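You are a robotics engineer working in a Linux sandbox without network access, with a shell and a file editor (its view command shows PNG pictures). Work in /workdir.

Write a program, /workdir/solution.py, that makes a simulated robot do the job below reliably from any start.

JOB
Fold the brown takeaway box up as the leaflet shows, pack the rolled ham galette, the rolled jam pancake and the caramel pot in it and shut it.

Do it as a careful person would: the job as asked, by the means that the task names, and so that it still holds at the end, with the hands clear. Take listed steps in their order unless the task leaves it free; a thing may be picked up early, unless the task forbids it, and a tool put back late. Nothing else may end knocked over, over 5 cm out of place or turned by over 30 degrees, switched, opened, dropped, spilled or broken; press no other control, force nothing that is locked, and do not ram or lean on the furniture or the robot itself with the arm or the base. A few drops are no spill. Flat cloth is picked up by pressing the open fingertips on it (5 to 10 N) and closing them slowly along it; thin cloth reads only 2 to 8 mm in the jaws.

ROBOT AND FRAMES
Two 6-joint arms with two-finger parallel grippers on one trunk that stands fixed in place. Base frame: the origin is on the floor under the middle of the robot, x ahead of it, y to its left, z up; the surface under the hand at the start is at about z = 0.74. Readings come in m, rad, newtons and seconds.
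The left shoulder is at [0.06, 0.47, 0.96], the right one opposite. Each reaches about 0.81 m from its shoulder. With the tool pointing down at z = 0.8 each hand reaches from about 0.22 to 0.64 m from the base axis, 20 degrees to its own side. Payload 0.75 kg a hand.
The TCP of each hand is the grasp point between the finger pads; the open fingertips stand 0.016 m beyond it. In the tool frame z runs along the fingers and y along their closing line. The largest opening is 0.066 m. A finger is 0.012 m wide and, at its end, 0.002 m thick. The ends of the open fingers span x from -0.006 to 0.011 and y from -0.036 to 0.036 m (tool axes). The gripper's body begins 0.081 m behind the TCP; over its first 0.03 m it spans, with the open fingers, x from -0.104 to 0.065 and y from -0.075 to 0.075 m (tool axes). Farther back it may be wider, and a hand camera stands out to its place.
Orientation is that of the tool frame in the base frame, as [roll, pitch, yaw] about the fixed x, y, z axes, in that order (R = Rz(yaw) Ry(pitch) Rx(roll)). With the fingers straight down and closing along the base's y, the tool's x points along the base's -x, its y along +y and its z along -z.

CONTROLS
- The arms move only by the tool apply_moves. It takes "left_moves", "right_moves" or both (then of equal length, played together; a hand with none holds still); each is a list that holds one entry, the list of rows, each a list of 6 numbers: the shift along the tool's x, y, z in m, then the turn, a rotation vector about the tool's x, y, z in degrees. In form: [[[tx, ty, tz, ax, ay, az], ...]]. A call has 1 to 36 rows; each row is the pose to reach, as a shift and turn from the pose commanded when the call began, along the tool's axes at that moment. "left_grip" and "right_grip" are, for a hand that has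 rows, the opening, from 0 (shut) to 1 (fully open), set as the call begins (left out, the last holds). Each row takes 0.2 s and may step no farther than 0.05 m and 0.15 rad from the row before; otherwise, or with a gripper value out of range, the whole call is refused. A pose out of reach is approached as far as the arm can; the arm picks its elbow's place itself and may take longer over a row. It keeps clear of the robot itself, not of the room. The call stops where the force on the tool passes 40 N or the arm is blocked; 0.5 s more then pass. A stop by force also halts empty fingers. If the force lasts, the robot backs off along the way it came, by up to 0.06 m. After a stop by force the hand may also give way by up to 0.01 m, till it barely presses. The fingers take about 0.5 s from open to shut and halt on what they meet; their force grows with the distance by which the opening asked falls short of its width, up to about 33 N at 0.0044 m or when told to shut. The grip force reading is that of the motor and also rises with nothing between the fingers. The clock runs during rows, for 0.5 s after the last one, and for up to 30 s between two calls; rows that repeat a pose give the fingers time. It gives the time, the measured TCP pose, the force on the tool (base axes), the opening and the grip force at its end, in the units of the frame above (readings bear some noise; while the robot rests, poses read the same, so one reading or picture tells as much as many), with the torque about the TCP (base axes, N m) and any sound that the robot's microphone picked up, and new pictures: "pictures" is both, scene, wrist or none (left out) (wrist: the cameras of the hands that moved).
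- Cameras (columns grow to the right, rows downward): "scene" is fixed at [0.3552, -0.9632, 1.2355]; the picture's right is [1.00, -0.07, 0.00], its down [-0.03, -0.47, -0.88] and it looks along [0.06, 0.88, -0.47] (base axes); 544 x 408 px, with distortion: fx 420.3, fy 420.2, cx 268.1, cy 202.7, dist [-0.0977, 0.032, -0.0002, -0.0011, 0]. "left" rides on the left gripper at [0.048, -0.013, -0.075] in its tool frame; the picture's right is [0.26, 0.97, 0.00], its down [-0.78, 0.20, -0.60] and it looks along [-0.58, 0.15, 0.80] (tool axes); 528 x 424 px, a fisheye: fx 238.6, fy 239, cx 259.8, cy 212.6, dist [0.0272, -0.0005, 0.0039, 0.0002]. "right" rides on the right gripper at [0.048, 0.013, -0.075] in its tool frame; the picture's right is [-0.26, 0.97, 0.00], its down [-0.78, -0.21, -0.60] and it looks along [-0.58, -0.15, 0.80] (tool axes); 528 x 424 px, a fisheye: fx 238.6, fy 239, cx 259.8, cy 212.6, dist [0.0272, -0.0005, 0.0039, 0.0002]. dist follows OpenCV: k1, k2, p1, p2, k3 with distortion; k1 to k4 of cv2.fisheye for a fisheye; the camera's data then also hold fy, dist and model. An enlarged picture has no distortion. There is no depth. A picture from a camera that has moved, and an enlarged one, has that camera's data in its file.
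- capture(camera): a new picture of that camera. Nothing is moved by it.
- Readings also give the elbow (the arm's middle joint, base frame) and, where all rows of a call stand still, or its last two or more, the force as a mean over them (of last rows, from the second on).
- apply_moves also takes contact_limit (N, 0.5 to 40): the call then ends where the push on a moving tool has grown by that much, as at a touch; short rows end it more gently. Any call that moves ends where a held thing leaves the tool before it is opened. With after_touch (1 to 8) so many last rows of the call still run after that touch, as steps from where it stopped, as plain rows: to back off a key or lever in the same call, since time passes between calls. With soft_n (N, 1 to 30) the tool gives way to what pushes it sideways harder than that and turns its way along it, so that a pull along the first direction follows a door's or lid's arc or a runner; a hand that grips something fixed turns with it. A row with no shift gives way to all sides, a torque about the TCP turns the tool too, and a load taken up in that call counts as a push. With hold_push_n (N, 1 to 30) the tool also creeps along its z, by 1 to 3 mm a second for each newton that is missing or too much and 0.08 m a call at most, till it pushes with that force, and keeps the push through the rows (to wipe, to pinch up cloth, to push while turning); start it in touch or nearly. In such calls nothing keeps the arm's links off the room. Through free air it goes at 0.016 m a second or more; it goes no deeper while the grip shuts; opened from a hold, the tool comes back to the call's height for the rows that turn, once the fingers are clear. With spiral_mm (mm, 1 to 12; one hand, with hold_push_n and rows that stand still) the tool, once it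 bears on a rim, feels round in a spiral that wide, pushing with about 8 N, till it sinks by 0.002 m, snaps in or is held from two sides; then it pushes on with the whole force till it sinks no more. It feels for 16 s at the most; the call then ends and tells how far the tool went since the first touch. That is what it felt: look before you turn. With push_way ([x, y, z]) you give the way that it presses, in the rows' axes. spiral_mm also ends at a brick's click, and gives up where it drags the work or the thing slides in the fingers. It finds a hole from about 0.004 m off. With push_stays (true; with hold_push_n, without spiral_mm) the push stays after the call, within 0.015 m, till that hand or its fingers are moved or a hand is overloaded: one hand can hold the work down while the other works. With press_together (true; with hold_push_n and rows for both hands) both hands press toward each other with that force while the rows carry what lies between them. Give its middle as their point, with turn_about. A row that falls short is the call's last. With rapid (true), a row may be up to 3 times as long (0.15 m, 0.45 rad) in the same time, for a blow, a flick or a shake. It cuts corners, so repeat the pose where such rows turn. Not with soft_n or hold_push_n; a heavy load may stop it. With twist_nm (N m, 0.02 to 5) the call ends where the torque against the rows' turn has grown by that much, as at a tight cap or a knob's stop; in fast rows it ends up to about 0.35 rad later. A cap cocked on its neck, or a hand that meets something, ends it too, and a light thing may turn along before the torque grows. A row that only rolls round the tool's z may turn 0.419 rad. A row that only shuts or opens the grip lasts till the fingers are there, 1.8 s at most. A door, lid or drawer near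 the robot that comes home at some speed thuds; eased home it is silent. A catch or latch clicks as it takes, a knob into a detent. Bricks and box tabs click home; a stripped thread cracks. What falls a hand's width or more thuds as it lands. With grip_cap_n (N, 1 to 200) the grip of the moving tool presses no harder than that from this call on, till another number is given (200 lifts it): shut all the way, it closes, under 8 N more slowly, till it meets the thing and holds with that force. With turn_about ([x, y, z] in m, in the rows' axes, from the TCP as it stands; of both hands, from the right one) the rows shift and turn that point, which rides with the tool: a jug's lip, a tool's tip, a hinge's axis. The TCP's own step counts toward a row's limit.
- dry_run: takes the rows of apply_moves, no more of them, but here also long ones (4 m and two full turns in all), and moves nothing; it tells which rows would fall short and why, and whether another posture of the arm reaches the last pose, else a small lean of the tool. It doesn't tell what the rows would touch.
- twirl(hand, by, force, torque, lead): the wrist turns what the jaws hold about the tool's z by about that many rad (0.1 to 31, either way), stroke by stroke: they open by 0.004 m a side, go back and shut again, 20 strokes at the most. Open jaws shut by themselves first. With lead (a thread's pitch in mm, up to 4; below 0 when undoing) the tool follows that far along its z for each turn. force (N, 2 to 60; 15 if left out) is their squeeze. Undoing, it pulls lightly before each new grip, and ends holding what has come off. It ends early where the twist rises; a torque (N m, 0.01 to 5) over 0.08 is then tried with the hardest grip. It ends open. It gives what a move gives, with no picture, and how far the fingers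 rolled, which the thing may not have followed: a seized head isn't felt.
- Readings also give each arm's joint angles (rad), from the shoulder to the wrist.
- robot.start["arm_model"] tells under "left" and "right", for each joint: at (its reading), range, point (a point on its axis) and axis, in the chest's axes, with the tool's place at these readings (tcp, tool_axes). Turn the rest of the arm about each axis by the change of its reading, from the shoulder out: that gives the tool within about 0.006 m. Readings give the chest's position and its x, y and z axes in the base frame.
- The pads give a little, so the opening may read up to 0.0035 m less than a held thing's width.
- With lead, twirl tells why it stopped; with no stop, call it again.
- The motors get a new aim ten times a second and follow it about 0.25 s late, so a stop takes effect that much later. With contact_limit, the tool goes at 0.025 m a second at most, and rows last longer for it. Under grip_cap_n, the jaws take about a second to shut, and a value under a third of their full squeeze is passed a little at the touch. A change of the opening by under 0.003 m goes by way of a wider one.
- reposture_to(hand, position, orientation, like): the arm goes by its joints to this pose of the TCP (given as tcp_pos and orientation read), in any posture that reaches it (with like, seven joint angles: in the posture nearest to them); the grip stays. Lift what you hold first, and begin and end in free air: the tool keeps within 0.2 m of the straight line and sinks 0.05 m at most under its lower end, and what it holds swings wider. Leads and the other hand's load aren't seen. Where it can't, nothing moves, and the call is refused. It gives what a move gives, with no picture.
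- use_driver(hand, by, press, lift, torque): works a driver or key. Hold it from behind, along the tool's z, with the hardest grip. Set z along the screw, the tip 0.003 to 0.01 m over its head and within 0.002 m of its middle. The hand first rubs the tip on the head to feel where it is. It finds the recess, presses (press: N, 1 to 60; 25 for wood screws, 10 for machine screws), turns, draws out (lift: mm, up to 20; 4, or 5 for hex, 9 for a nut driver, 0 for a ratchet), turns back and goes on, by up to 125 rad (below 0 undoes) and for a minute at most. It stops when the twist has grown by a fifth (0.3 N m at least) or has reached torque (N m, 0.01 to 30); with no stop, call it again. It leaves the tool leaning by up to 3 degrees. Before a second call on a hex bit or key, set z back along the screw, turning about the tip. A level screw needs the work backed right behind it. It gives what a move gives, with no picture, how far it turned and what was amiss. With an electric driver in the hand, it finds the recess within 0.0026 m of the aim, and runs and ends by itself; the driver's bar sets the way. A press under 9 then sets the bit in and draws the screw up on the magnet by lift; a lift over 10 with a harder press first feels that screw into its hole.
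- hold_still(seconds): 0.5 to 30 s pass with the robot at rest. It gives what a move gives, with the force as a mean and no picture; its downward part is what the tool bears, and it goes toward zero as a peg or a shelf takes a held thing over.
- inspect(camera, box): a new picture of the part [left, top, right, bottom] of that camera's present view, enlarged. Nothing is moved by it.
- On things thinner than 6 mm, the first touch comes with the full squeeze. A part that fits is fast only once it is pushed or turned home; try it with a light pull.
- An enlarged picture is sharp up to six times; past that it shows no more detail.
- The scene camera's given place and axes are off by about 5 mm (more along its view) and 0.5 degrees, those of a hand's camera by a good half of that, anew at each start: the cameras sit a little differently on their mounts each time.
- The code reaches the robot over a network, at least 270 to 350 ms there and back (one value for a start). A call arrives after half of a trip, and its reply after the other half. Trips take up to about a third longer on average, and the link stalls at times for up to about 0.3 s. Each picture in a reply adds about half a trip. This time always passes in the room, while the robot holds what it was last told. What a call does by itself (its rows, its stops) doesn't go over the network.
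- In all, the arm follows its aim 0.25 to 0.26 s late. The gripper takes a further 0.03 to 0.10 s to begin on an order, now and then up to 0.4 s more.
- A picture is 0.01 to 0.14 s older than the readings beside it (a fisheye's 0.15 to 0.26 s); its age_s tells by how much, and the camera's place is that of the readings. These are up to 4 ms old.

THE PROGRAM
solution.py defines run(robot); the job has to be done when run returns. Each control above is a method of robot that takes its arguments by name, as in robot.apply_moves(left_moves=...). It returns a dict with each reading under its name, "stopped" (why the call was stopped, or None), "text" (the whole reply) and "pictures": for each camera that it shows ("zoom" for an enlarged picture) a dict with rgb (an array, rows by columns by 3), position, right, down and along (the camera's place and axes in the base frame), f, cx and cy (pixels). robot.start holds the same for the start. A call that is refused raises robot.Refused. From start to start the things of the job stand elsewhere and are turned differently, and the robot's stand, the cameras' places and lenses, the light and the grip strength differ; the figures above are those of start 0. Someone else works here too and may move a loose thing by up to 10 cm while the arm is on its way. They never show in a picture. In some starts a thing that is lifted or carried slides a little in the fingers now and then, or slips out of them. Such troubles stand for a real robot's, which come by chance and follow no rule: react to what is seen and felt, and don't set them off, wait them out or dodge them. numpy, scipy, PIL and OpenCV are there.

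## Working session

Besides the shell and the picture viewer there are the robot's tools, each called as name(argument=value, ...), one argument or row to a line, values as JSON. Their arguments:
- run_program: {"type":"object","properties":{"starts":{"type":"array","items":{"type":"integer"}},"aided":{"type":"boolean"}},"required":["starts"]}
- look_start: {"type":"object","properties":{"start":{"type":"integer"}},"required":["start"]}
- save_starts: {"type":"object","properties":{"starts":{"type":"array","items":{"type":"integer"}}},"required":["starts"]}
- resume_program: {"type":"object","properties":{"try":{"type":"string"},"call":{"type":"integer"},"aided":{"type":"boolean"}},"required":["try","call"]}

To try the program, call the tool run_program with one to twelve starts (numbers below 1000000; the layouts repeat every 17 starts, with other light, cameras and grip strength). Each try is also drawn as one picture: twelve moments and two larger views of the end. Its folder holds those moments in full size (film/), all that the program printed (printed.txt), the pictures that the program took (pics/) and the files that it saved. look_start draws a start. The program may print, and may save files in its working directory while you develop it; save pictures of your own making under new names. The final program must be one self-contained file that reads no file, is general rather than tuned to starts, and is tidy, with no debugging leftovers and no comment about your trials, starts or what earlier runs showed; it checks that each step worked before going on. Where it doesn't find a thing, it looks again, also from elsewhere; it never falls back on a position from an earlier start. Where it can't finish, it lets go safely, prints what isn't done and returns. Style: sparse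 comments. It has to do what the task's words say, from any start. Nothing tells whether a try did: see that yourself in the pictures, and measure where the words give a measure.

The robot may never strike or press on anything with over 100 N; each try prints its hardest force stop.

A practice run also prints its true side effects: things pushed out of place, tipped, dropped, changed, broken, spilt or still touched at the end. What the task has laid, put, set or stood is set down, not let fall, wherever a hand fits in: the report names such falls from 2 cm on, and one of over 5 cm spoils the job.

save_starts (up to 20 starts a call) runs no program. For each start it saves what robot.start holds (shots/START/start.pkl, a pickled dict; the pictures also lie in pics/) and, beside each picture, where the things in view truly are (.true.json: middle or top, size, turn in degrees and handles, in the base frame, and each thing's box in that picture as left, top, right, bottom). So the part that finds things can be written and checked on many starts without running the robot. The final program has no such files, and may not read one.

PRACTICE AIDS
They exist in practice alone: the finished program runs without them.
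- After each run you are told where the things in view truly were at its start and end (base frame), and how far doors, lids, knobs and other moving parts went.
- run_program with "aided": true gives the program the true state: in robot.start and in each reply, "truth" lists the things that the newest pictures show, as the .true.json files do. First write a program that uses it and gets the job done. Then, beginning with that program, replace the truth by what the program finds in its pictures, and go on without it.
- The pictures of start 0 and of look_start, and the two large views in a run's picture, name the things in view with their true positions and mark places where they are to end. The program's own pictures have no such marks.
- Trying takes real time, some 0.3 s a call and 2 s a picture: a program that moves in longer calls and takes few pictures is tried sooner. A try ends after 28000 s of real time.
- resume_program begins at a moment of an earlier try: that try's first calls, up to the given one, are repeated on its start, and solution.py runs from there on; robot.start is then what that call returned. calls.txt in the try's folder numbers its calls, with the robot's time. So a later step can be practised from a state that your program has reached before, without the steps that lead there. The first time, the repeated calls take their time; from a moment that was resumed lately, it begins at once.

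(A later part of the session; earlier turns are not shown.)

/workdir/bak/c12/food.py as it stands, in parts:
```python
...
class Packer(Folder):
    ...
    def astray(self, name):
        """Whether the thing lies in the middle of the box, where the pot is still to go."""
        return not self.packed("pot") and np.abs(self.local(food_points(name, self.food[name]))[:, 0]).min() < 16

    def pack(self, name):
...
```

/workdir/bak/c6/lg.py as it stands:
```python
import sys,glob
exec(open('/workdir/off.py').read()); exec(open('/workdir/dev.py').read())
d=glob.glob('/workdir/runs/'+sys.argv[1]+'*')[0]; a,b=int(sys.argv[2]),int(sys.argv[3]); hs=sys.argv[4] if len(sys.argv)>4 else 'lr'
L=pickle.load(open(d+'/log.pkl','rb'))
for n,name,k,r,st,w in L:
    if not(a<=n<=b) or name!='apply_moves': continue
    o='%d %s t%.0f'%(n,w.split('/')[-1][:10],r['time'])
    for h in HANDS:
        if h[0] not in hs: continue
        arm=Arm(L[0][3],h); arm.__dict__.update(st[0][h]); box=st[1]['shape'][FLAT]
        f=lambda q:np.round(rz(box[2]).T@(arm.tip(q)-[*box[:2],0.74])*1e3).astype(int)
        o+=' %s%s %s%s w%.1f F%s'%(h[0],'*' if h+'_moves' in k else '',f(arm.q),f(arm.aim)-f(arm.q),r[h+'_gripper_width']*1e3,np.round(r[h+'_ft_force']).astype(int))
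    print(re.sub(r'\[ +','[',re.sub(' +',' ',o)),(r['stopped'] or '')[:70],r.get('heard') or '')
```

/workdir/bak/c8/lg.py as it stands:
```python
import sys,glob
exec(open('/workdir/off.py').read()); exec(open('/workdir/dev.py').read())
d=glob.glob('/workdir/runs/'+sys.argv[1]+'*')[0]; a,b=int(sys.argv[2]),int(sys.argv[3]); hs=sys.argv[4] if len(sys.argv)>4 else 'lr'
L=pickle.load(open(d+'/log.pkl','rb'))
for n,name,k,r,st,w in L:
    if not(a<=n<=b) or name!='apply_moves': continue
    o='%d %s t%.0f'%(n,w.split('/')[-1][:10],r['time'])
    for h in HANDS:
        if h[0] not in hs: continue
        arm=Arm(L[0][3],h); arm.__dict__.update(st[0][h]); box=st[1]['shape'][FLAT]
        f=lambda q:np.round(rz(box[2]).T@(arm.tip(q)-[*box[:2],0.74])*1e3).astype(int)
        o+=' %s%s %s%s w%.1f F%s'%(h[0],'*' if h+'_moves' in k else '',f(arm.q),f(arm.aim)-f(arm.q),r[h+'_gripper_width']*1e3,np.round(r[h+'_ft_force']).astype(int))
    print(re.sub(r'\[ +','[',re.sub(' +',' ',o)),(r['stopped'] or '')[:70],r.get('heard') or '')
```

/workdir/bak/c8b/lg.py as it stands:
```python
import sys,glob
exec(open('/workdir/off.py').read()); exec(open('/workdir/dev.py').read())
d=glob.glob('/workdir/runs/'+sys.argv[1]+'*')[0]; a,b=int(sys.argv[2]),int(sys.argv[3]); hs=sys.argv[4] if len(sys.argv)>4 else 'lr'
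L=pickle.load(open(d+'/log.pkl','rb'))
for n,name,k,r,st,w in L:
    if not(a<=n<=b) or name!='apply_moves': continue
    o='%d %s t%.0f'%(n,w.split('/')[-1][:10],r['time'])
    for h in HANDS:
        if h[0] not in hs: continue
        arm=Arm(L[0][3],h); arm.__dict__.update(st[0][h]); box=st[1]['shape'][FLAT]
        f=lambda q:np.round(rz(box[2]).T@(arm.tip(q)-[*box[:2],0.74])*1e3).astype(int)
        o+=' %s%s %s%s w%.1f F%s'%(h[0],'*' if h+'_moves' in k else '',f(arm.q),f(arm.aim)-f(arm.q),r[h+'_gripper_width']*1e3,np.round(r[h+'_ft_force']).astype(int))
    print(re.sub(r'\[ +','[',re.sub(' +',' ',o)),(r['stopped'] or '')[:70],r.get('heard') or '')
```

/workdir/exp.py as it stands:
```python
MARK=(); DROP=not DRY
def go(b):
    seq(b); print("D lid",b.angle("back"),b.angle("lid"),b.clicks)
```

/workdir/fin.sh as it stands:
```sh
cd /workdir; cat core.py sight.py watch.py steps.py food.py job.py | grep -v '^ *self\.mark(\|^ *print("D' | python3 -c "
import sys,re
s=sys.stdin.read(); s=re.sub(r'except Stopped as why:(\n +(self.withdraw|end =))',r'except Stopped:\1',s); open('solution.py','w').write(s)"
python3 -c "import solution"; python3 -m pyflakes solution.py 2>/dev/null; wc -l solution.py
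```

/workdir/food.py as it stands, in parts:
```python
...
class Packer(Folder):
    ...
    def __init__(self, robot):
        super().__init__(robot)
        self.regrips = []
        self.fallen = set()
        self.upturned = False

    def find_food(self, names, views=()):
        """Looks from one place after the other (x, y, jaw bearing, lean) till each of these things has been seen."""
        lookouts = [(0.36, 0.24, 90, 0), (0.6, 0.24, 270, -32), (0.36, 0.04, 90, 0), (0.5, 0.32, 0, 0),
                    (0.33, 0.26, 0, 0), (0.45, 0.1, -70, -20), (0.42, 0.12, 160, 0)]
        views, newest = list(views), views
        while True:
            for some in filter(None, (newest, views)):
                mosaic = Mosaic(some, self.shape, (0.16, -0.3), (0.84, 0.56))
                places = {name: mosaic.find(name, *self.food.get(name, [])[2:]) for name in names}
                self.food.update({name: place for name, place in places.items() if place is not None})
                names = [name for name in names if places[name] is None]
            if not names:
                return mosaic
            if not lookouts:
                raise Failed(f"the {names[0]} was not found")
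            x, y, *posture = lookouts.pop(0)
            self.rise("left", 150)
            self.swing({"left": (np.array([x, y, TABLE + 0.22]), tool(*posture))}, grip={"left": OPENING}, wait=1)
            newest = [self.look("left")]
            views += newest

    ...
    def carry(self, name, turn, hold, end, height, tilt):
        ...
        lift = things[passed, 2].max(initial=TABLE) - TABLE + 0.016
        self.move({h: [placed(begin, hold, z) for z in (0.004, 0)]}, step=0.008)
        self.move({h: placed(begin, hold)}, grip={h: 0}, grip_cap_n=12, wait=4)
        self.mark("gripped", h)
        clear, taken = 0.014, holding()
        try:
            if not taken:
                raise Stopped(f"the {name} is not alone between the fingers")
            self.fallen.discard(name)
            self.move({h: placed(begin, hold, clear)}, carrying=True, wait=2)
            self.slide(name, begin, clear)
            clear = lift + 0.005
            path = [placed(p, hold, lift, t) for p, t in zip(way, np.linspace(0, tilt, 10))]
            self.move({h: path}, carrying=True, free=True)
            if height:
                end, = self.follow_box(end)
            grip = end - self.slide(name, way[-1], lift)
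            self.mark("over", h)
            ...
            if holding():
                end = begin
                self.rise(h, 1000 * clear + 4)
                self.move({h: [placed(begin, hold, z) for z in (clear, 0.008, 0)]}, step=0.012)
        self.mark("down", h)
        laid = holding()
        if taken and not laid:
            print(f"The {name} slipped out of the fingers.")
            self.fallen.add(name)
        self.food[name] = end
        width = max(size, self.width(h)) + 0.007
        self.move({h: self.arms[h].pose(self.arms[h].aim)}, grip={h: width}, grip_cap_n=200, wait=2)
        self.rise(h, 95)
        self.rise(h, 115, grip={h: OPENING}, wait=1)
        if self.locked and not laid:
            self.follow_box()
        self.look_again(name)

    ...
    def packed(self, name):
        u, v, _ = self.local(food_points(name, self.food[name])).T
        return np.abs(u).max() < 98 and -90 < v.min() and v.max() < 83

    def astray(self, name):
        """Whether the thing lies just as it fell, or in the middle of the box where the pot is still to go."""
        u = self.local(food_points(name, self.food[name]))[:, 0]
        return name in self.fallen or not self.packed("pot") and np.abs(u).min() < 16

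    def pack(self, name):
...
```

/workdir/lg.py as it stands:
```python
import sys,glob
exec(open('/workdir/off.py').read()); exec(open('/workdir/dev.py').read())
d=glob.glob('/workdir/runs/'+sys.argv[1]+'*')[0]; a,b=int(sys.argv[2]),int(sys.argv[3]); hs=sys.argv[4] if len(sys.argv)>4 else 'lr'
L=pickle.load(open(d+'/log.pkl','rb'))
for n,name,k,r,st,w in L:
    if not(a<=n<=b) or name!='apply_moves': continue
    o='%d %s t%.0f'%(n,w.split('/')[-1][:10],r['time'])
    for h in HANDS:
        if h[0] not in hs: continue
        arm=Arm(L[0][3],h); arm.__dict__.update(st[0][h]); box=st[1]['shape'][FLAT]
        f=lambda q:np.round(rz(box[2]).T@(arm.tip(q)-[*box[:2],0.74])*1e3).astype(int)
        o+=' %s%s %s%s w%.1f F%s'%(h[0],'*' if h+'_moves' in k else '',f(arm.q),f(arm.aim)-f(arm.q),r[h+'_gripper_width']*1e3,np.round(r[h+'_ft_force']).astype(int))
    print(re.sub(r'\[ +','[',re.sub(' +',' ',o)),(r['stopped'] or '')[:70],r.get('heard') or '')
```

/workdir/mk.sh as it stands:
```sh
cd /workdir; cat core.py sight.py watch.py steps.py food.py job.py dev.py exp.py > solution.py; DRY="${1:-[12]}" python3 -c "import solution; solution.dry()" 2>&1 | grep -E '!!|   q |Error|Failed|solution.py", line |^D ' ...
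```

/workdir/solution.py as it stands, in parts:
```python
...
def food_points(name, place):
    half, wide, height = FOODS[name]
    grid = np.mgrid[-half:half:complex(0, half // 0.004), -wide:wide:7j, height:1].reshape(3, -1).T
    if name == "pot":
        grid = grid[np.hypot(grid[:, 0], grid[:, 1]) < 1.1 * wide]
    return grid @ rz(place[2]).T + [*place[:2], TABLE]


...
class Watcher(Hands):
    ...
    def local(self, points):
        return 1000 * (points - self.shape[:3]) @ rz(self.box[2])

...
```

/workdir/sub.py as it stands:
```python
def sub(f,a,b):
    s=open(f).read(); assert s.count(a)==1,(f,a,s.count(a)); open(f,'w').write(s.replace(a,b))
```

```bash
cd /workdir && python3 lg.py 097_start120 450 458 l | cut -c1-120; sed -n '/not alone/,$p' runs/097_start120/out.txt | cut -c1-130 | head -12; echo; sed -n '/stage stop/,$p' runs/097_start114/out.txt | grep -v "^S" | cut -c1-130 | head -30; echo; sed -n '/=481/,$p' runs/097_start105/out.txt | grep -v "^S" | cut -c1-130 | head -30; grep -c "not alone" runs/097_*/out.txt
```

```text
450 reach_for t944 l* [3 31 31][-1 -1 1] w66.1 F[1 -1 4]  
452 carry t946 l* [6 26 26][-4 4 -22] w65.1 F[-11 15 23]  
453 carry t952 l* [-1 20 20][3 10 -16] w0.0 F[-8 11 17]  
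454 carry t953 l* [0 29 3][2 1 1] w56.7 F[4 -8 2]  
455 carry t955 l* [0 30 94][2 0 1] w56.7 F[0 -2 -7]  
456 carry t956 l* [0 29 119][2 1 -4] w65.5 F[-1 1 -5]  
D carry stop the pot is not alone between the fingers
  !! 454 carry/carry {'lroom': 25}
L458  @365 -30 -0 e -1 -0 0.1  {'EBn': (77, 90)}
  !! 460 find_food/find_food {'lroom': -7}
D stage stop the left arm does not reach that far
  !! 464 attempt/withdraw {'lroom': -46}
  !! 464 attempt/withdraw {'lroom': -46}
FF469-480 [  2 -10   1] [ 0 -3 -5] [3 3 0] .
L483  @366 -30 -0 e -1 -0 0.0  {'EBn': (78, 90)}
F484 galette true [427 -43 755  89 180] uv [ 61. -12.] err 1 0 0 True
F485 pancake true [309 -36 755  95   0] uv [-57.  -7.] err 0 0 -5 True
EXC 510 Failed('the pot was not found') ['seq:if on: b.attempt(f); b.point(name)', 'attempt:return stage()', 'fill:self.check_cont

D stage stop something is in the left hand's way
FF486-497 [ 2 -8 12] [ 0 -1 -2] [5 4 0] .
L500  @368 -35 -1 e -1 0 0.2  {'EBn': (66, 90)}
F501 galette true [428 -29 755  84   0] uv [60.  8.] err 2 0 -2 False
F502 pancake true [320 -46 755 -79   0] uv [-48. -12.] err 0 0 -1 True
F503 pot true [ 362   -9  752 -150  180] uv [-7. 26.] err -4 -1 0 True
D carry galette [431. -29.  81.] -> [430. 120. 180.] lean 34 off 11 cpu 52
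F506 galette true [428 -29 755  84   0] uv [60.  8.] err -2 -7 -2 True
D stage stop something is in the left hand's way
FF520-531 [ 2 -9 16] [ 0 -2 -1] [7 4 0] .
L534  @372 -40 -3 e -1 1 0.2  {'EBn': (66, 90)}
F535 galette true [433 -35 755  83   0] uv [61.  8.] err 2 0 -4 False
F536 pancake true [324 -49 755 -80   0] uv [-47. -11.] err 0 0 0 True
F537 pot true [ 365  -13  752 -151  180] uv [-8. 27.] err -3 -1 0 True
D carry pot [362. -15.   0.] -> [372. -39. 178.] lean 15 off -1 cpu 59
F540 pot true [ 365  -13  752 -151  180] uv [-8. 27.] err 0 0 0 True
L549  @372 -39 -3 e -0 0 0.4  {'EBn': (66, 90)}
F555 pot true [ 372  -37  752 -169  180] uv [-0.  2.] err 0 0 0 True
L558  @372 -39 -3 e -1 1 0.3  {'EBn': (67, 90)}
F559 galette true [433 -34 755  82   0] uv [61.  9.] err 1 0 -3 True
F560 pancake true [324 -48 755 -80   0] uv [-48. -11.] err 0 0 0 True
F561 pot true [ 372  -37  752 -169  180] uv [-0.  2.] err 0 0 0 True
=561 fill
L570  @365 -32 -0 e -1 1 0.5  {'EBn': (67, 90)}
L591 I93 T87 B90 L93 K88 Wp91 @372 -34 0 e 0 1 0.4  
=595 close
D lid 90.09355377962349 90.07649351482699 2

=481 D right_pot
D carry pot [382. -19. 180.] -> [385. 225. 540.] lean 15 off -1 cpu 42
F484 pot true [ 387  -15  764 -178   44] uv [17. 15.] err 5 0 0 True
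   >> 493 carry held
D carry stop stopped in row 10 (left hand): the held thing left the tool; the commanded pose is now the measured one
The pot slipped out of the fingers.
L500 EBp84 @369 -33 -0 e 1 -1 0.3  
F501 pot true [ 346  223  749 -129    0] uv [-25. 257.] err 1 0 0 False
D carry pot [347. 223. 540.] -> [371. -35. 540.] lean 24 off -2 cpu 43
F504 pot true [ 346  223  749 -129    0] uv [-25. 257.] err 1 0 0 True
  !! 507 carry/carry {'lplat': 9}
  !! 508 carry/carry {'lplat': 9}
  !! 509 carry/carry {'lplat': 11}
F519 pot true [ 369  -32  752 -129    0] uv [-0.  2.] err 0 0 0 True
F523 galette true [425 -50 755  88   0] uv [ 56. -16.] err 2 -1 -1 True
F524 pancake true [320 -37 755 -90   0] uv [-49.  -4.] err 0 0 0 True
F525 pot true [ 369  -32  752 -129    0] uv [-0.  2.] err 0 0 0 True
=525 fill
L555 EBp90 B90 T88 I91 L92 K88 @374 -31 0 e 0 1 -0.2  
=559 close
D lid 89.94798273006448 89.62438379195447 2
runs/097_start105/out.txt:0
runs/097_start113/out.txt:1
runs/097_start114/out.txt:0
runs/097_start118/out.txt:0
runs/097_start119/out.txt:0
runs/097_start120/out.txt:1
runs/097_start121/out.txt:0
runs/097_start122/out.txt:0
```

```bash
cd /workdir && cat > /tmp/e.py <<'E'
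from sub import sub
sub('food.py','''        self.fallen = set()
''','')
sub('food.py','''            self.fallen.discard(name)
''','')
sub('food.py','''            self.fallen.add(name)
        self.food''','''        self.food''')
sub('food.py','''        self.fallen.add(name)
''','')
sub('food.py','''        """Whether the thing lies just as it fell, or in the middle of the box where the pot is still to go."""
        u = self.local(food_points(name, self.food[name]))[:, 0]
        return name in self.fallen or not self.packed("pot") and np.abs(u).min() < 16
''','''        """Whether the thing lies in the middle of the box, where the pot is still to go."""
        return not self.packed("pot") and np.abs(self.local(food_points(name, self.food[name]))[:, 0]).min() < 16
''')
E
python3 - < /tmp/e.py && printf 'MARK=()\ndef go(b):\n    seq(b); print("D lid",b.angle("back"),b.angle("lid"),b.clicks)\n' > exp.py && sh mk.sh "[12,3]" && sh fin.sh && grep -n "why\|mark\|print\|#" solution.py | cut -c1-170; awk 'length>130' solution.py | wc -l
```

```text
D start 12
D carry galette [539. 119.  26.] -> [520. 210. 270.] lean 7 off 0 cpu 0
D carry pot [336. 225. 149.] -> [340. 240. 300.] lean 0 off 0 cpu 1
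  !! 113 fold/fold_ear {'arms': 10}
  !! 121 fold/raise_front {'ltable': 11}
D carry galette [520. 210. 270.] -> [416. -34. 450.] lean 24 off -2 cpu 2
D carry pancake [425. 163. -98.] -> [314. -34.  90.] lean 7 off 0 cpu 2
D carry pot [340. 240. 300.] -> [365. -30. 540.] lean 15 off -1 cpu 3
D lid 90.0 90.0 0
D time 920
D start 3
D carry galette [489.  60. 113.] -> [460. 135. 150.] lean 15 off -1 cpu 3
D carry pancake [266.  92.  -5.] -> [535. 225.  -0.] lean 0 off 0 cpu 4
D carry pot [ 335.    2. -179.] -> [355. 225. -90.] lean 0 off 0 cpu 4
  !! 124 fold/fold_ear {'arms': 10}
  !! 132 fold/raise_front {'ltable': 11}
D carry galette [460. 135. 150.] -> [416. -34.  90.] lean 24 off -2 cpu 6
D carry pancake [535. 225.  -0.] -> [314. -34.  90.] lean 7 off 0 cpu 6
D carry pot [355. 225. -90.] -> [365. -30. 180.] lean 15 off -1 cpu 6
D lid 90.0 90.0 0
D time 947
1749 solution.py
101:        # joint zeros (6), camera mount (6), arm base (6)
211:    def halt(self, hands, why):
215:        raise Stopped(why)
348:# The shape of the box is a vector: position (3), rotation vector (3), then the angle of each hinge in degrees.
398:        # Card is told by its warm colour, which fades to white where the picture is burnt out.
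554:# half length, half width and height (m)
661:# Jaw bearing, leans (degrees), shift and height (mm) of the left and the right hand for each calibration picture.
1384:            print(f"The {name} slipped out of the fingers.")
1525:        # The floor looks like the table top, so the table is trusted only as near to the robot as things lie on it.
1598:                # The hand works close to the robot's body here, so a further attempt is made farther out.
1743:            print("The inner wall's tabs were not heard to click home.")
1745:            print("The pot could not be turned upright.")
1746:    except (Failed, robot.Refused) as why:
1747:        print(f"Gave up: {why}. Not done: {', '.join(dict(stages))}.")
0
```

```bash
cd /workdir && mkdir -p bak/c13 && cp core.py sight.py watch.py steps.py food.py job.py dev.py exp.py bak/c13/ && cp solution.py bak/final_098.py
```

```text
(no output)
```

run_program(
  starts=[2006,2007,2008,2009,2010,2011,2012,2013,2014,2015,2016,2017],
)

```text
start 2006: the program ran to its end; ended at 944 s after 439 calls; force stops 0; side effects: none; picture: runs/098_start2006/film.png
truly, at the start (base frame, m): brown takeaway box middle [0.346, -0.168, 0.741], turned 171.0 degrees; rolled ham galette middle [0.456, 0.086, 0.752], turned -9.0 degrees; brown takeaway box inside top [0.346, -0.169, 0.743], turned 171.0 degrees; rolled jam pancake middle [0.381, 0.211, 0.752], turned 70.0 degrees; caramel pot middle [0.271, 0.222, 0.749], turned -9.0 degrees; brown takeaway box front wall middle [0.363, -0.058, 0.741], turned to -0.0 degrees (shut 90.0, open 0.0); brown takeaway box wall top middle [0.367, -0.029, 0.741], turned to -0.0 degrees (shut 90.0, open 0.0); brown takeaway box right side middle [0.227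, -0.15, 0.741], turned to 0.0 degrees (shut 90.0, open 0.0); brown takeaway box right front ear middle [0.244, -0.041, 0.741], turned to -0.0 degrees (shut 90.0, open 0.0); brown takeaway box inner wall middle [0.372, 0.0, 0.741], turned to -0.0 degrees (shut 90.0, open 0.0); brown takeaway box left side middle [0.466, -0.186, 0.741], turned to 0.0 degrees (shut 90.0, open 0.0); brown takeaway box left front ear middle [0.482, -0.077, 0.741], turned to -0.0 degrees (shut 90.0, open 0.0); brown takeaway box back wall middle [0.33, -0.277, 0.741], turned to -0.0 degrees (shut 90.0, open 0.0); brown takeaway box right back ear middle [0.211, -0.258, 0.741], turned to 0.0 degrees (shut 90.0, open 0.0); brown takeaway box left back ear middle [0.449, -0.295, 0.741], turned to 0.0 degrees (shut 90.0, open 0.0); brown takeaway box lid middle [0.314, -0.382, 0.741], turned to 0.0 degrees (shut 90.0, open 0.0)
truly, at the end (base frame, m): brown takeaway box wall top middle [0.375, 0.046, 0.795], turned to 89.4 degrees (shut 90.0, open 0.0); brown takeaway box right lid wing middle [0.286, -0.036, 0.771], turned to 94.0 degrees (shut 90.0, open 0.0); brown takeaway box right side middle [0.28, -0.034, 0.768], turned to 89.5 degrees (shut 90.0, open 0.0); brown takeaway box lid middle [0.374, -0.04, 0.792], turned to 92.2 degrees (shut 90.0, open 0.0); brown takeaway box inner wall middle [0.375, 0.043, 0.768], turned to 90.1 degrees (shut 90.0, open 0.0); brown takeaway box lid flap middle [0.375, 0.039, 0.767], turned to 87.7 degrees (shut 90.0, open 0.0); brown takeaway box front wall middle [0.375, 0.05, 0.768], turned to 89.5 degrees (shut 90.0, open 0.0); brown takeaway box right back ear middle [0.309, -0.115, 0.768], turned to 89.6 degrees (shut 90.0, open 0.0); brown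 takeaway box back wall middle [0.374, -0.119, 0.768], turned to 89.9 degrees (shut 90.0, open 0.0); brown takeaway box left side middle [0.469, -0.036, 0.768], turned to 89.5 degrees (shut 90.0, open 0.0); box leaflet middle [0.725, -0.267, 0.873], turned -83.0 degrees
truly, parts that move: brown takeaway box front wall turns from 90 (shut) to 0 (open) degrees: -0 at the start, -0 to 90.6 on the way, 89.5 at the end; brown takeaway box wall top turns from 90 (shut) to 0 (open) degrees: -0 at the start, -0 to 96.9 on the way, 89.4 at the end; brown takeaway box right side turns from 90 (shut) to 0 (open) degrees: 0 at the start, 0 to 135 on the way, 89.5 at the end; brown takeaway box right front ear turns from 90 (shut) to 0 (open) degrees: -0 at the start, -1.3 to 163.6 on the way, 89.6 at the end; brown takeaway box inner wall turns from 90 (shut) to 0 (open) degrees: -0 at the start, -0 to 108.8 on the way, 90.1 at the end; brown takeaway box left side turns from 90 (shut) to 0 (open) degrees: 0 at the start, 0 to 135.3 on the way, 89.5 at the end; brown takeaway box left front ear turns from 90 (shut) to 0 (open) degrees: -0 at the start, -1.3 to 134.4 on the way, 89.6 at the end; brown takeaway box back wall turns from 90 (shut) to 0 (open) degrees: -0 at the start, -0.5 to 90.5 on the way, 89.9 at the end

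start 2007: the program ran to its end; ended at 919 s after 427 calls; force stops 0; side effects: none; picture: runs/098_start2007/film.png
truly, at the start (base frame, m): brown takeaway box middle [0.379, -0.057, 0.741], turned -148.0 degrees; rolled ham galette middle [0.552, 0.289, 0.752], turned 124.0 degrees; brown takeaway box inside top [0.38, -0.058, 0.743], turned -148.0 degrees; rolled jam pancake middle [0.321, 0.334, 0.752], turned 142.0 degrees; caramel pot middle [0.342, 0.217, 0.749], turned -123.0 degrees; brown takeaway box left front ear middle [0.422, 0.101, 0.741], turned to -0.0 degrees (shut 90.0, open 0.0); brown takeaway box right front ear middle [0.218, -0.028, 0.741], turned to -0.0 degrees (shut 90.0, open 0.0); brown takeaway box front wall middle [0.32, 0.037, 0.741], turned to -0.0 degrees (shut 90.0, open 0.0); brown takeaway box right side middle [0.277, -0.121, 0.741], turned to 0.0 degrees (shut 90.0, open 0.0); brown takeaway box wall top middle [0.304, 0.062, 0.741], turned to -0.0 degrees (shut 90.0, open 0.0); brown takeaway box inner wall middle [0.288, 0.087, 0.741], turned to -0.0 degrees (shut 90.0, open 0.0); brown takeaway box right back ear middle [0.336, -0.214, 0.741], turned to 0.0 degrees (shut 90.0, open 0.0); brown takeaway box back wall middle [0.438, -0.15, 0.741], turned to -0.0 degrees (shut 90.0, open 0.0); brown takeaway box left side middle [0.481, 0.008, 0.741], turned to 0.0 degrees (shut 90.0, open 0.0); brown takeaway box left back ear middle [0.54, -0.085, 0.741], turned to 0.0 degrees (shut 90.0, open 0.0); brown takeaway box lid middle [0.494, -0.24, 0.741], turned to 0.0 degrees (shut 90.0, open 0.0)
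truly, at the end (base frame, m): brown takeaway box middle [0.371, -0.031, 0.741], turned -180.0 degrees; brown takeaway box wall top middle [0.371, 0.05, 0.794], turned to 90.7 degrees (shut 90.0, open 0.0); brown takeaway box right front ear middle [0.306, 0.049, 0.768], turned to 89.6 degrees (shut 90.0, open 0.0); brown takeaway box right lid wing middle [0.283, -0.034, 0.771], turned to 94.7 degrees (shut 90.0, open 0.0); brown takeaway box lid middle [0.371, -0.036, 0.791], turned to 92.3 degrees (shut 90.0, open 0.0); brown takeaway box right side middle [0.277, -0.032, 0.768], turned to 89.5 degrees (shut 90.0, open 0.0); brown takeaway box inner wall middle [0.371, 0.046, 0.768], turned to 89.6 degrees (shut 90.0, open 0.0); brown takeaway box lid flap middle [0.371, 0.043, 0.766], turned to 86.6 degrees (shut 90.0, open 0.0); brown takeaway box front wall middle [0.371, 0.053, 0.768], turned to 89.5 degrees (shut 90.0, open 0.0); brown takeaway box right back ear middle [0.306, -0.112, 0.768], turned to 89.6 degrees (shut 90.0, open 0.0); brown takeaway box back wall middle [0.371, -0.116, 0.768], turned to 89.9 degrees (shut 90.0, open 0.0); brown takeaway box left side middle [0.465, -0.031, 0.768], turned to 89.5 degrees (shut 90.0, open 0.0); box leaflet middle [0.741, -0.185, 0.873], turned -84.0 degrees
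truly, parts that move: brown takeaway box left front ear turns from 90 (shut) to 0 (open) degrees: -0 at the start, -1.3 to 135.9 on the way, 89.6 at the end; brown takeaway box right front ear turns from 90 (shut) to 0 (open) degrees: -0 at the start, -0 to 164.8 on the way, 89.6 at the end; brown takeaway box front wall turns from 90 (shut) to 0 (open) degrees: -0 at the start, -0 to 90.7 on the way, 89.5 at the end; brown takeaway box right side turns from 90 (shut) to 0 (open) degrees: 0 at the start, 0 to 132.8 on the way, 89.5 at the end; brown takeaway box wall top turns from 90 (shut) to 0 (open) degrees: -0 at the start, -0 to 96.2 on the way, 90.7 at the end; brown takeaway box inner wall turns from 90 (shut) to 0 (open) degrees: -0 at the start, -0 to 109.1 on the way, 89.6 at the end; brown takeaway box right back ear turns from 90 (shut) to 0 (open) degrees: 0 at the start, -1 to 172 on the way, 89.6 at the end; brown takeaway box back wall turns from 90 (shut) to 0 (open) degrees: -0 at the start, -0.6 to 90.5 on the way, 89.9 at the end

start 2008: the program ran to its end; ended at 972 s after 435 calls; force stops 0; side effects: none; picture: runs/098_start2008/film.png
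truly, at the start (base frame, m): brown takeaway box middle [0.387, -0.111, 0.741], turned 173.0 degrees; rolled ham galette middle [0.627, 0.096, 0.752], turned -46.0 degrees; brown takeaway box inside top [0.386, -0.112, 0.743], turned 173.0 degrees; rolled jam pancake middle [0.46, 0.161, 0.752], turned 18.0 degrees; caramel pot middle [0.311, 0.138, 0.749], turned 36.0 degrees; brown takeaway box inner wall middle [0.408, 0.058, 0.741], turned to -0.0 degrees (shut 90.0, open 0.0); brown takeaway box right side middle [0.267, -0.095, 0.741], turned to -0.0 degrees (shut 90.0, open 0.0); brown takeaway box right back ear middle [0.253, -0.205, 0.741], turned to 0.0 degrees (shut 90.0, open 0.0); brown takeaway box back wall middle [0.373, -0.221, 0.741], turned to -0.0 degrees (shut 90.0, open 0.0); brown takeaway box wall top middle [0.404, 0.029, 0.741], turned to -0.0 degrees (shut 90.0, open 0.0); brown takeaway box front wall middle [0.401, -0.001, 0.741], turned to -0.0 degrees (shut 90.0, open 0.0); brown takeaway box right front ear middle [0.281, 0.014, 0.741], turned to -0.0 degrees (shut 90.0, open 0.0); brown takeaway box right lid wing middle [0.25, -0.315, 0.741], turned to 0.0 degrees (shut 90.0, open 0.0); brown takeaway box lid middle [0.359, -0.325, 0.741], turned to 0.0 degrees (shut 90.0, open 0.0); brown takeaway box left side middle [0.506, -0.126, 0.741], turned to 0.0 degrees (shut 90.0, open 0.0); brown takeaway box left back ear middle [0.492, -0.235, 0.741], turned to 0.0 degrees (shut 90.0, open 0.0)
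truly, at the end (base frame, m): brown takeaway box wall top middle [0.377, 0.039, 0.795], turned to 89.1 degrees (shut 90.0, open 0.0); brown takeaway box right lid wing middle [0.286, -0.041, 0.771], turned to 93.7 degrees (shut 90.0, open 0.0); brown takeaway box lid middle [0.374, -0.047, 0.792], turned to 92.1 degrees (shut 90.0, open 0.0); brown takeaway box right side middle [0.28, -0.039, 0.768], turned to 89.5 degrees (shut 90.0, open 0.0); brown takeaway box inner wall middle [0.377, 0.035, 0.769], turned to 90.3 degrees (shut 90.0, open 0.0); brown takeaway box lid flap middle [0.377, 0.031, 0.767], turned to 87.8 degrees (shut 90.0, open 0.0); brown takeaway box front wall middle [0.377, 0.042, 0.768], turned to 89.5 degrees (shut 90.0, open 0.0); brown takeaway box right back ear middle [0.306, -0.121, 0.768], turned to 89.6 degrees (shut 90.0, open 0.0); brown takeaway box back wall middle [0.371, -0.126, 0.768], turned to 90.0 degrees (shut 90.0, open 0.0); brown takeaway box left side middle [0.468, -0.046, 0.768], turned to 89.5 degrees (shut 90.0, open 0.0); box leaflet middle [0.716, -0.375, 0.873], turned -95.0 degrees
truly, parts that move: brown takeaway box inner wall turns from 90 (shut) to 0 (open) degrees: -0 at the start, -0 to 109.1 on the way, 90.3 at the end; brown takeaway box right side turns from 90 (shut) to 0 (open) degrees: -0 at the start, -0 to 131.3 on the way, 89.5 at the end; brown takeaway box right back ear turns from 90 (shut) to 0 (open) degrees: 0 at the start, -1.3 to 172 on the way, 89.6 at the end; brown takeaway box back wall turns from 90 (shut) to 0 (open) degrees: -0 at the start, -0.8 to 90.5 on the way, 90 at the end; brown takeaway box wall top turns from 90 (shut) to 0 (open) degrees: -0 at the start, -0 to 97.2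 on the way, 89.1 at the end; brown takeaway box front wall turns from 90 (shut) to 0 (open) degrees: -0 at the start, -0 to 90.6 on the way, 89.5 at the end; brown takeaway box right front ear turns from 90 (shut) to 0 (open) degrees: -0 at the start, -0 to 163.8 on the way, 89.6 at the end; brown takeaway box right lid wing turns from 90 (shut) to 0 (open) degrees: 0 at the start, -0.5 to 172 on the way, 93.7 at the end

start 2009: the program ran to its end; ended at 992 s after 461 calls; force stops 0; side effects: none; picture: runs/098_start2009/film.png
truly, at the start (base frame, m): brown takeaway box middle [0.35, -0.248, 0.741], turned 138.0 degrees; rolled ham galette middle [0.489, 0.06, 0.752], turned 113.0 degrees; brown takeaway box inside top [0.348, -0.249, 0.743], turned 138.0 degrees; rolled jam pancake middle [0.266, 0.092, 0.752], turned -5.0 degrees; caramel pot middle [0.335, 0.002, 0.749], turned -179.0 degrees; brown takeaway box right front ear middle [0.334, -0.085, 0.741], turned to -0.0 degrees (shut 90.0, open 0.0); brown takeaway box right side middle [0.26, -0.167, 0.741], turned to 0.0 degrees (shut 90.0, open 0.0); brown takeaway box wall top middle [0.444, -0.144, 0.741], turned to -0.0 degrees (shut 90.0, open 0.0); brown takeaway box inner wall middle [0.464, -0.122, 0.741], turned to -0.0 degrees (shut 90.0, open 0.0); brown takeaway box front wall middle [0.424, -0.166, 0.741], turned to -0.0 degrees (shut 90.0, open 0.0); brown takeaway box back wall middle [0.275, -0.33, 0.741], turned to -0.0 degrees (shut 90.0, open 0.0); brown takeaway box left side middle [0.439, -0.329, 0.741], turned to -0.0 degrees (shut 90.0, open 0.0); brown takeaway box left back ear middle [0.365, -0.41, 0.741], turned to 0.0 degrees (shut 90.0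, open 0.0); brown takeaway box left front ear middle [0.513, -0.247, 0.741], turned to -0.0 degrees (shut 90.0, open 0.0); brown takeaway box right back ear middle [0.186, -0.249, 0.741], turned to 0.0 degrees (shut 90.0, open 0.0); brown takeaway box lid middle [0.204, -0.408, 0.741], turned to -0.0 degrees (shut 90.0, open 0.0)
truly, at the end (base frame, m): brown takeaway box middle [0.373, -0.029, 0.741], turned -178.0 degrees; brown takeaway box wall top middle [0.371, 0.052, 0.795], turned to 88.7 degrees (shut 90.0, open 0.0); brown takeaway box right front ear middle [0.306, 0.05, 0.768], turned to 89.6 degrees (shut 90.0, open 0.0); brown takeaway box lid middle [0.373, -0.034, 0.791], turned to 92.4 degrees (shut 90.0, open 0.0); brown takeaway box right lid wing middle [0.284, -0.034, 0.771], turned to 91.9 degrees (shut 90.0, open 0.0); brown takeaway box right side middle [0.279, -0.032, 0.768], turned to 89.5 degrees (shut 90.0, open 0.0); brown takeaway box inner wall middle [0.371, 0.048, 0.769], turned to 90.7 degrees (shut 90.0, open 0.0); brown takeaway box lid flap middle [0.371, 0.045, 0.766], turned to 87.6 degrees (shut 90.0, open 0.0); brown takeaway box front wall middle [0.371, 0.055, 0.768], turned to 89.5 degrees (shut 90.0, open 0.0); brown takeaway box right back ear middle [0.31, -0.112, 0.768], turned to 89.6 degrees (shut 90.0, open 0.0); brown takeaway box back wall middle [0.375, -0.113, 0.768], turned to 89.9 degrees (shut 90.0, open 0.0); brown takeaway box left side middle [0.467, -0.026, 0.768], turned to 89.5 degrees (shut 90.0, open 0.0); box leaflet middle [0.721, -0.338, 0.873], turned -94.0 degrees
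truly, parts that move: brown takeaway box right front ear turns from 90 (shut) to 0 (open) degrees: -0 at the start, -0 to 163.2 on the way, 89.6 at the end; brown takeaway box right side turns from 90 (shut) to 0 (open) degrees: 0 at the start, 0 to 131.2 on the way, 89.5 at the end; brown takeaway box wall top turns from 90 (shut) to 0 (open) degrees: -0 at the start, -0 to 97.2 on the way, 88.7 at the end; brown takeaway box inner wall turns from 90 (shut) to 0 (open) degrees: -0 at the start, -0 to 110.6 on the way, 90.7 at the end; brown takeaway box front wall turns from 90 (shut) to 0 (open) degrees: -0 at the start, -0 to 90.6 on the way, 89.5 at the end; brown takeaway box back wall turns from 90 (shut) to 0 (open) degrees: -0 at the start, -1.3 to 90.5 on the way, 89.9 at the end; brown takeaway box left side turns from 90 (shut) to 0 (open) degrees: -0 at the start, -0 to 135.9 on the way, 89.5 at the end; brown takeaway box left back ear turns from 90 (shut) to 0 (open) degrees: 0 at the start, -2.2 to 172 on the way, 89.6 at the end

start 2010: the program ran to its end; ended at 1016 s after 471 calls; force stops 0; side effects: none; picture: runs/098_start2010/film.png
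truly, at the start (base frame, m): brown takeaway box middle [0.443, -0.17, 0.741], turned -175.0 degrees; rolled ham galette middle [0.573, 0.129, 0.752], turned -94.0 degrees; brown takeaway box inside top [0.443, -0.172, 0.743], turned -175.0 degrees; rolled jam pancake middle [0.423, 0.247, 0.752], turned 57.0 degrees; caramel pot middle [0.321, 0.147, 0.749], turned 75.0 degrees; brown takeaway box right side middle [0.323, -0.182, 0.741], turned to 0.0 degrees (shut 90.0, open 0.0); brown takeaway box right back ear middle [0.334, -0.291, 0.741], turned to 0.0 degrees (shut 90.0, open 0.0); brown takeaway box right front ear middle [0.313, -0.072, 0.741], turned to -0.0 degrees (shut 90.0, open 0.0); brown takeaway box back wall middle [0.454, -0.281, 0.741], turned to -0.0 degrees (shut 90.0, open 0.0); brown takeaway box front wall middle [0.433, -0.06, 0.741], turned to -0.0 degrees (shut 90.0, open 0.0); brown takeaway box wall top middle [0.43, -0.03, 0.741], turned to -0.0 degrees (shut 90.0, open 0.0); brown takeaway box inner wall middle [0.427, -0.001, 0.741], turned to -0.0 degrees (shut 90.0, open 0.0); brown takeaway box left side middle [0.563, -0.159, 0.741], turned to 0.0 degrees (shut 90.0, open 0.0); brown takeaway box left back ear middle [0.573, -0.269, 0.741], turned to 0.0 degrees (shut 90.0, open 0.0); brown takeaway box left front ear middle [0.553, -0.05, 0.741], turned to -0.0 degrees (shut 90.0, open 0.0); brown takeaway box right lid wing middle [0.354, -0.399, 0.741], turned to 0.0 degrees (shut 90.0, open 0.0)
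truly, at the end (base frame, m): brown takeaway box middle [0.372, -0.037, 0.741], turned 179.0 degrees; brown takeaway box wall top middle [0.373, 0.044, 0.795], turned to 89.7 degrees (shut 90.0, open 0.0); brown takeaway box right front ear middle [0.309, 0.045, 0.768], turned to 89.6 degrees (shut 90.0, open 0.0); brown takeaway box right lid wing middle [0.283, -0.038, 0.771], turned to 92.9 degrees (shut 90.0, open 0.0); brown takeaway box lid middle [0.372, -0.042, 0.791], turned to 92.3 degrees (shut 90.0, open 0.0); brown takeaway box right side middle [0.278, -0.036, 0.768], turned to 89.5 degrees (shut 90.0, open 0.0); brown takeaway box inner wall middle [0.373, 0.04, 0.768], turned to 90.5 degrees (shut 90.0, open 0.0); brown takeaway box lid flap middle [0.373, 0.037, 0.766], turned to 86.8 degrees (shut 90.0, open 0.0); brown takeaway box front wall middle [0.373, 0.047, 0.768], turned to 89.5 degrees (shut 90.0, open 0.0); brown takeaway box right back ear middle [0.306, -0.117, 0.768], turned to 89.6 degrees (shut 90.0, open 0.0); brown takeaway box back wall middle [0.37, -0.121, 0.768], turned to 90.0 degrees (shut 90.0, open 0.0); brown takeaway box left side middle [0.466, -0.039, 0.768], turned to 89.5 degrees (shut 90.0, open 0.0)
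truly, parts that move: brown takeaway box right side turns from 90 (shut) to 0 (open) degrees: 0 at the start, 0 to 134.2 on the way, 89.5 at the end; brown takeaway box right back ear turns from 90 (shut) to 0 (open) degrees: 0 at the start, -1.5 to 172 on the way, 89.6 at the end; brown takeaway box right front ear turns from 90 (shut) to 0 (open) degrees: -0 at the start, -0.3 to 164.4 on the way, 89.6 at the end; brown takeaway box back wall turns from 90 (shut) to 0 (open) degrees: -0 at the start, -1.1 to 90.5 on the way, 90 at the end; brown takeaway box front wall turns from 90 (shut) to 0 (open) degrees: -0 at the start, -0 to 90.6 on the way, 89.5 at the end; brown takeaway box wall top turns from 90 (shut) to 0 (open) degrees: -0 at the start, -0 to 97.2 on the way, 89.7 at the end; brown takeaway box inner wall turns from 90 (shut) to 0 (open) degrees: -0 at the start, -0 to 109.7 on the way, 90.5 at the end; brown takeaway box left side turns from 90 (shut) to 0 (open) degrees: 0 at the start, 0 to 136.8 on the way, 89.5 at the end
The inner wall's tabs were not heard to click home.

start 2011: the program ran to its end; ended at 919 s after 413 calls; force stops 0; side effects: none; picture: runs/098_start2011/film.png
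truly, at the start (base frame, m): brown takeaway box middle [0.444, -0.089, 0.741], turned -168.0 degrees; rolled ham galette middle [0.623, 0.237, 0.752], turned 26.0 degrees; brown takeaway box inside top [0.445, -0.091, 0.743], turned -168.0 degrees; rolled jam pancake middle [0.466, 0.3, 0.752], turned -100.0 degrees; caramel pot middle [0.355, 0.241, 0.749], turned -27.0 degrees; brown takeaway box right side middle [0.326, -0.114, 0.741], turned to 0.0 degrees (shut 90.0, open 0.0); brown takeaway box right front ear middle [0.304, -0.006, 0.741], turned to -0.0 degrees (shut 90.0, open 0.0); brown takeaway box front wall middle [0.422, 0.019, 0.741], turned to -0.0 degrees (shut 90.0, open 0.0); brown takeaway box right back ear middle [0.348, -0.221, 0.741], turned to 0.0 degrees (shut 90.0, open 0.0); brown takeaway box wall top middle [0.416, 0.048, 0.741], turned to -0.0 degrees (shut 90.0, open 0.0); brown takeaway box back wall middle [0.467, -0.198, 0.741], turned to -0.0 degrees (shut 90.0, open 0.0); brown takeaway box inner wall middle [0.41, 0.077, 0.741], turned to -0.0 degrees (shut 90.0, open 0.0); brown takeaway box left side middle [0.563, -0.065, 0.741], turned to 0.0 degrees (shut 90.0, open 0.0); brown takeaway box left front ear middle [0.541, 0.042, 0.741], turned to -0.0 degrees (shut 90.0, open 0.0); brown takeaway box right lid wing middle [0.38, -0.327, 0.741], turned to 0.0 degrees (shut 90.0, open 0.0); brown takeaway box left back ear middle [0.584, -0.173, 0.741], turned to 0.0 degrees (shut 90.0, open 0.0)
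truly, at the end (base frame, m): brown takeaway box middle [0.375, -0.035, 0.741], turned -180.0 degrees; brown takeaway box wall top middle [0.375, 0.046, 0.795], turned to 88.3 degrees (shut 90.0, open 0.0); brown takeaway box right front ear middle [0.31, 0.045, 0.768], turned to 89.6 degrees (shut 90.0, open 0.0); brown takeaway box right lid wing middle [0.287, -0.038, 0.771], turned to 93.7 degrees (shut 90.0, open 0.0); brown takeaway box lid middle [0.375, -0.04, 0.791], turned to 92.3 degrees (shut 90.0, open 0.0); brown takeaway box right side middle [0.281, -0.036, 0.768], turned to 89.5 degrees (shut 90.0, open 0.0); brown takeaway box inner wall middle [0.375, 0.042, 0.769], turned to 91.4 degrees (shut 90.0, open 0.0); brown takeaway box lid flap middle [0.375, 0.039, 0.766], turned to 87.3 degrees (shut 90.0, open 0.0); brown takeaway box front wall middle [0.375, 0.049, 0.768], turned to 89.5 degrees (shut 90.0, open 0.0); brown takeaway box right back ear middle [0.311, -0.117, 0.768], turned to 89.6 degrees (shut 90.0, open 0.0); brown takeaway box back wall middle [0.376, -0.119, 0.768], turned to 90.0 degrees (shut 90.0, open 0.0); brown takeaway box left side middle [0.469, -0.035, 0.768], turned to 89.5 degrees (shut 90.0, open 0.0); box leaflet middle [0.781, -0.17, 0.873], turned -106.0 degrees
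truly, parts that move: brown takeaway box right side turns from 90 (shut) to 0 (open) degrees: 0 at the start, 0 to 129.5 on the way, 89.5 at the end; brown takeaway box right front ear turns from 90 (shut) to 0 (open) degrees: -0 at the start, -0 to 164.1 on the way, 89.6 at the end; brown takeaway box front wall turns from 90 (shut) to 0 (open) degrees: -0 at the start, -0 to 90.6 on the way, 89.5 at the end; brown takeaway box right back ear turns from 90 (shut) to 0 (open) degrees: 0 at the start, -0.2 to 172 on the way, 89.6 at the end; brown takeaway box wall top turns from 90 (shut) to 0 (open) degrees: -0 at the start, -0 to 96.6 on the way, 88.3 at the end; brown takeaway box back wall turns from 90 (shut) to 0 (open) degrees: -0 at the start, -0.4 to 90.5 on the way, 90 at the end; brown takeaway box inner wall turns from 90 (shut) to 0 (open) degrees: -0 at the start, -0 to 109.5 on the way, 91.4 at the end; brown takeaway box left side turns from 90 (shut) to 0 (open) degrees: 0 at the start, 0 to 137.4 on the way, 89.5 at the end

start 2012: the program ran to its end; ended at 929 s after 422 calls; force stops 0; side effects: none; picture: runs/098_start2012/film.png
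truly, at the start (base frame, m): brown takeaway box middle [0.387, -0.067, 0.741], turned -161.0 degrees; rolled ham galette middle [0.697, 0.179, 0.752], turned -130.0 degrees; brown takeaway box inside top [0.387, -0.069, 0.743], turned -161.0 degrees; rolled jam pancake middle [0.376, 0.236, 0.752], turned -68.0 degrees; caramel pot middle [0.525, 0.143, 0.749], turned 11.0 degrees; brown takeaway box right side middle [0.273, -0.107, 0.741], turned to 0.0 degrees (shut 90.0, open 0.0); brown takeaway box right front ear middle [0.237, -0.003, 0.741], turned to -0.0 degrees (shut 90.0, open 0.0); brown takeaway box front wall middle [0.35, 0.038, 0.741], turned to -0.0 degrees (shut 90.0, open 0.0); brown takeaway box right back ear middle [0.309, -0.211, 0.741], turned to 0.0 degrees (shut 90.0, open 0.0); brown takeaway box wall top middle [0.34, 0.066, 0.741], turned to -0.0 degrees (shut 90.0, open 0.0); brown takeaway box back wall middle [0.423, -0.172, 0.741], turned to -0.0 degrees (shut 90.0, open 0.0); brown takeaway box inner wall middle [0.331, 0.094, 0.741], turned to -0.0 degrees (shut 90.0, open 0.0); brown takeaway box left side middle [0.501, -0.027, 0.741], turned to 0.0 degrees (shut 90.0, open 0.0); brown takeaway box left front ear middle [0.464, 0.077, 0.741], turned to -0.0 degrees (shut 90.0, open 0.0); brown takeaway box right lid wing middle [0.355, -0.311, 0.741], turned to 0.0 degrees (shut 90.0, open 0.0); brown takeaway box left back ear middle [0.537, -0.131, 0.741], turned to 0.0 degrees (shut 90.0, open 0.0)
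truly, at the end (base frame, m): brown takeaway box middle [0.38, -0.038, 0.741], turned 179.0 degrees; brown takeaway box right front ear middle [0.316, 0.043, 0.768], turned to 89.6 degrees (shut 90.0, open 0.0); brown takeaway box wall top middle [0.381, 0.043, 0.795], turned to 88.6 degrees (shut 90.0, open 0.0); brown takeaway box right lid wing middle [0.292, -0.04, 0.771], turned to 94.4 degrees (shut 90.0, open 0.0); brown takeaway box right side middle [0.285, -0.037, 0.768], turned to 89.5 degrees (shut 90.0, open 0.0); brown takeaway box lid middle [0.38, -0.043, 0.791], turned to 92.3 degrees (shut 90.0, open 0.0); brown takeaway box inner wall middle [0.381, 0.039, 0.769], turned to 91.5 degrees (shut 90.0, open 0.0); brown takeaway box lid flap middle [0.38, 0.036, 0.766], turned to 87.0 degrees (shut 90.0, open 0.0); brown takeaway box front wall middle [0.381, 0.046, 0.768], turned to 89.5 degrees (shut 90.0, open 0.0); brown takeaway box right back ear middle [0.314, -0.118, 0.768], turned to 89.6 degrees (shut 90.0, open 0.0); brown takeaway box back wall middle [0.379, -0.122, 0.768], turned to 90.0 degrees (shut 90.0, open 0.0); brown takeaway box left side middle [0.474, -0.039, 0.768], turned to 89.5 degrees (shut 90.0, open 0.0); box leaflet middle [0.742, -0.185, 0.873], turned -96.0 degrees
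truly, parts that move: brown takeaway box right side turns from 90 (shut) to 0 (open) degrees: 0 at the start, 0 to 133.5 on the way, 89.5 at the end; brown takeaway box right front ear turns from 90 (shut) to 0 (open) degrees: -0 at the start, -0.1 to 163.9 on the way, 89.6 at the end; brown takeaway box front wall turns from 90 (shut) to 0 (open) degrees: -0 at the start, -0 to 90.6 on the way, 89.5 at the end; brown takeaway box right back ear turns from 90 (shut) to 0 (open) degrees: 0 at the start, -0.3 to 172 on the way, 89.6 at the end; brown takeaway box wall top turns from 90 (shut) to 0 (open) degrees: -0 at the start, -0 to 96.5 on the way, 88.6 at the end; brown takeaway box back wall turns from 90 (shut) to 0 (open) degrees: -0 at the start, -2.2 to 90.5 on the way, 90 at the end; brown takeaway box inner wall turns from 90 (shut) to 0 (open) degrees: -0 at the start, -0 to 109.2 on the way, 91.5 at the end; brown takeaway box left side turns from 90 (shut) to 0 (open) degrees: 0 at the start, 0 to 135.1 on the way, 89.5 at the end

start 2013: the program ran to its end; ended at 926 s after 420 calls; force stops 0; side effects: none; picture: runs/098_start2013/film.png
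truly, at the start (base frame, m): brown takeaway box middle [0.375, -0.181, 0.741], turned 164.0 degrees; rolled ham galette middle [0.536, 0.095, 0.752], turned -24.0 degrees; brown takeaway box inside top [0.375, -0.182, 0.743], turned 164.0 degrees; rolled jam pancake middle [0.369, 0.114, 0.752], turned 86.0 degrees; caramel pot middle [0.341, 0.234, 0.749], turned 78.0 degrees; brown takeaway box back wall middle [0.344, -0.287, 0.741], turned to -0.0 degrees (shut 90.0, open 0.0); brown takeaway box inner wall middle [0.423, -0.017, 0.741], turned to -0.0 degrees (shut 90.0, open 0.0); brown takeaway box right side middle [0.26, -0.146, 0.741], turned to 0.0 degrees (shut 90.0, open 0.0); brown takeaway box right front ear middle [0.291, -0.041, 0.741], turned to -0.0 degrees (shut 90.0, open 0.0); brown takeaway box left side middle [0.491, -0.215, 0.741], turned to 0.0 degrees (shut 90.0, open 0.0); brown takeaway box front wall middle [0.407, -0.074, 0.741], turned to -0.0 degrees (shut 90.0, open 0.0); brown takeaway box wall top middle [0.415, -0.046, 0.741], turned to -0.0 degrees (shut 90.0, open 0.0); brown takeaway box right back ear middle [0.228, -0.252, 0.741], turned to 0.0 degrees (shut 90.0, open 0.0); brown takeaway box left back ear middle [0.46, -0.32, 0.741], turned to 0.0 degrees (shut 90.0, open 0.0); brown takeaway box left front ear middle [0.522, -0.109, 0.741], turned to -0.0 degrees (shut 90.0, open 0.0); brown takeaway box lid middle [0.314, -0.388, 0.741], turned to 0.0 degrees (shut 90.0, open 0.0)
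truly, at the end (base frame, m): brown takeaway box middle [0.379, -0.035, 0.741], turned -179.0 degrees; brown takeaway box wall top middle [0.378, 0.046, 0.795], turned to 89.1 degrees (shut 90.0, open 0.0); brown takeaway box right front ear middle [0.313, 0.045, 0.768], turned to 89.6 degrees (shut 90.0, open 0.0); brown takeaway box lid middle [0.379, -0.04, 0.792], turned to 92.2 degrees (shut 90.0, open 0.0); brown takeaway box right lid wing middle [0.291, -0.039, 0.771], turned to 94.0 degrees (shut 90.0, open 0.0); brown takeaway box right side middle [0.285, -0.036, 0.768], turned to 89.5 degrees (shut 90.0, open 0.0); brown takeaway box inner wall middle [0.378, 0.043, 0.769], turned to 90.6 degrees (shut 90.0, open 0.0); brown takeaway box lid flap middle [0.378, 0.039, 0.766], turned to 87.4 degrees (shut 90.0, open 0.0); brown takeaway box front wall middle [0.378, 0.05, 0.768], turned to 89.5 degrees (shut 90.0, open 0.0); brown takeaway box right back ear middle [0.316, -0.117, 0.768], turned to 89.6 degrees (shut 90.0, open 0.0); brown takeaway box back wall middle [0.381, -0.119, 0.768], turned to 89.9 degrees (shut 90.0, open 0.0); brown takeaway box left side middle [0.474, -0.033, 0.768], turned to 89.5 degrees (shut 90.0, open 0.0); box leaflet middle [0.764, -0.226, 0.873], turned -94.0 degrees
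truly, parts that move: brown takeaway box back wall turns from 90 (shut) to 0 (open) degrees: -0 at the start, -0.3 to 90.5 on the way, 89.9 at the end; brown takeaway box inner wall turns from 90 (shut) to 0 (open) degrees: -0 at the start, -0 to 109.6 on the way, 90.6 at the end; brown takeaway box right side turns from 90 (shut) to 0 (open) degrees: 0 at the start, 0 to 123.8 on the way, 89.5 at the end; brown takeaway box right front ear turns from 90 (shut) to 0 (open) degrees: -0 at the start, -0 to 164.1 on the way, 89.6 at the end; brown takeaway box left side turns from 90 (shut) to 0 (open) degrees: 0 at the start, 0 to 136.8 on the way, 89.5 at the end; brown takeaway box front wall turns from 90 (shut) to 0 (open) degrees: -0 at the start, -0 to 90.6 on the way, 89.5 at the end; brown takeaway box wall top turns from 90 (shut) to 0 (open) degrees: -0 at the start, -0 to 96.5 on the way, 89.1 at the end; brown takeaway box right back ear turns from 90 (shut) to 0 (open) degrees: 0 at the start, -1.2 to 172 on the way, 89.6 at the end

start 2014: the program ran to its end; ended at 928 s after 425 calls; force stops 0; side effects: none; picture: runs/098_start2014/film.png
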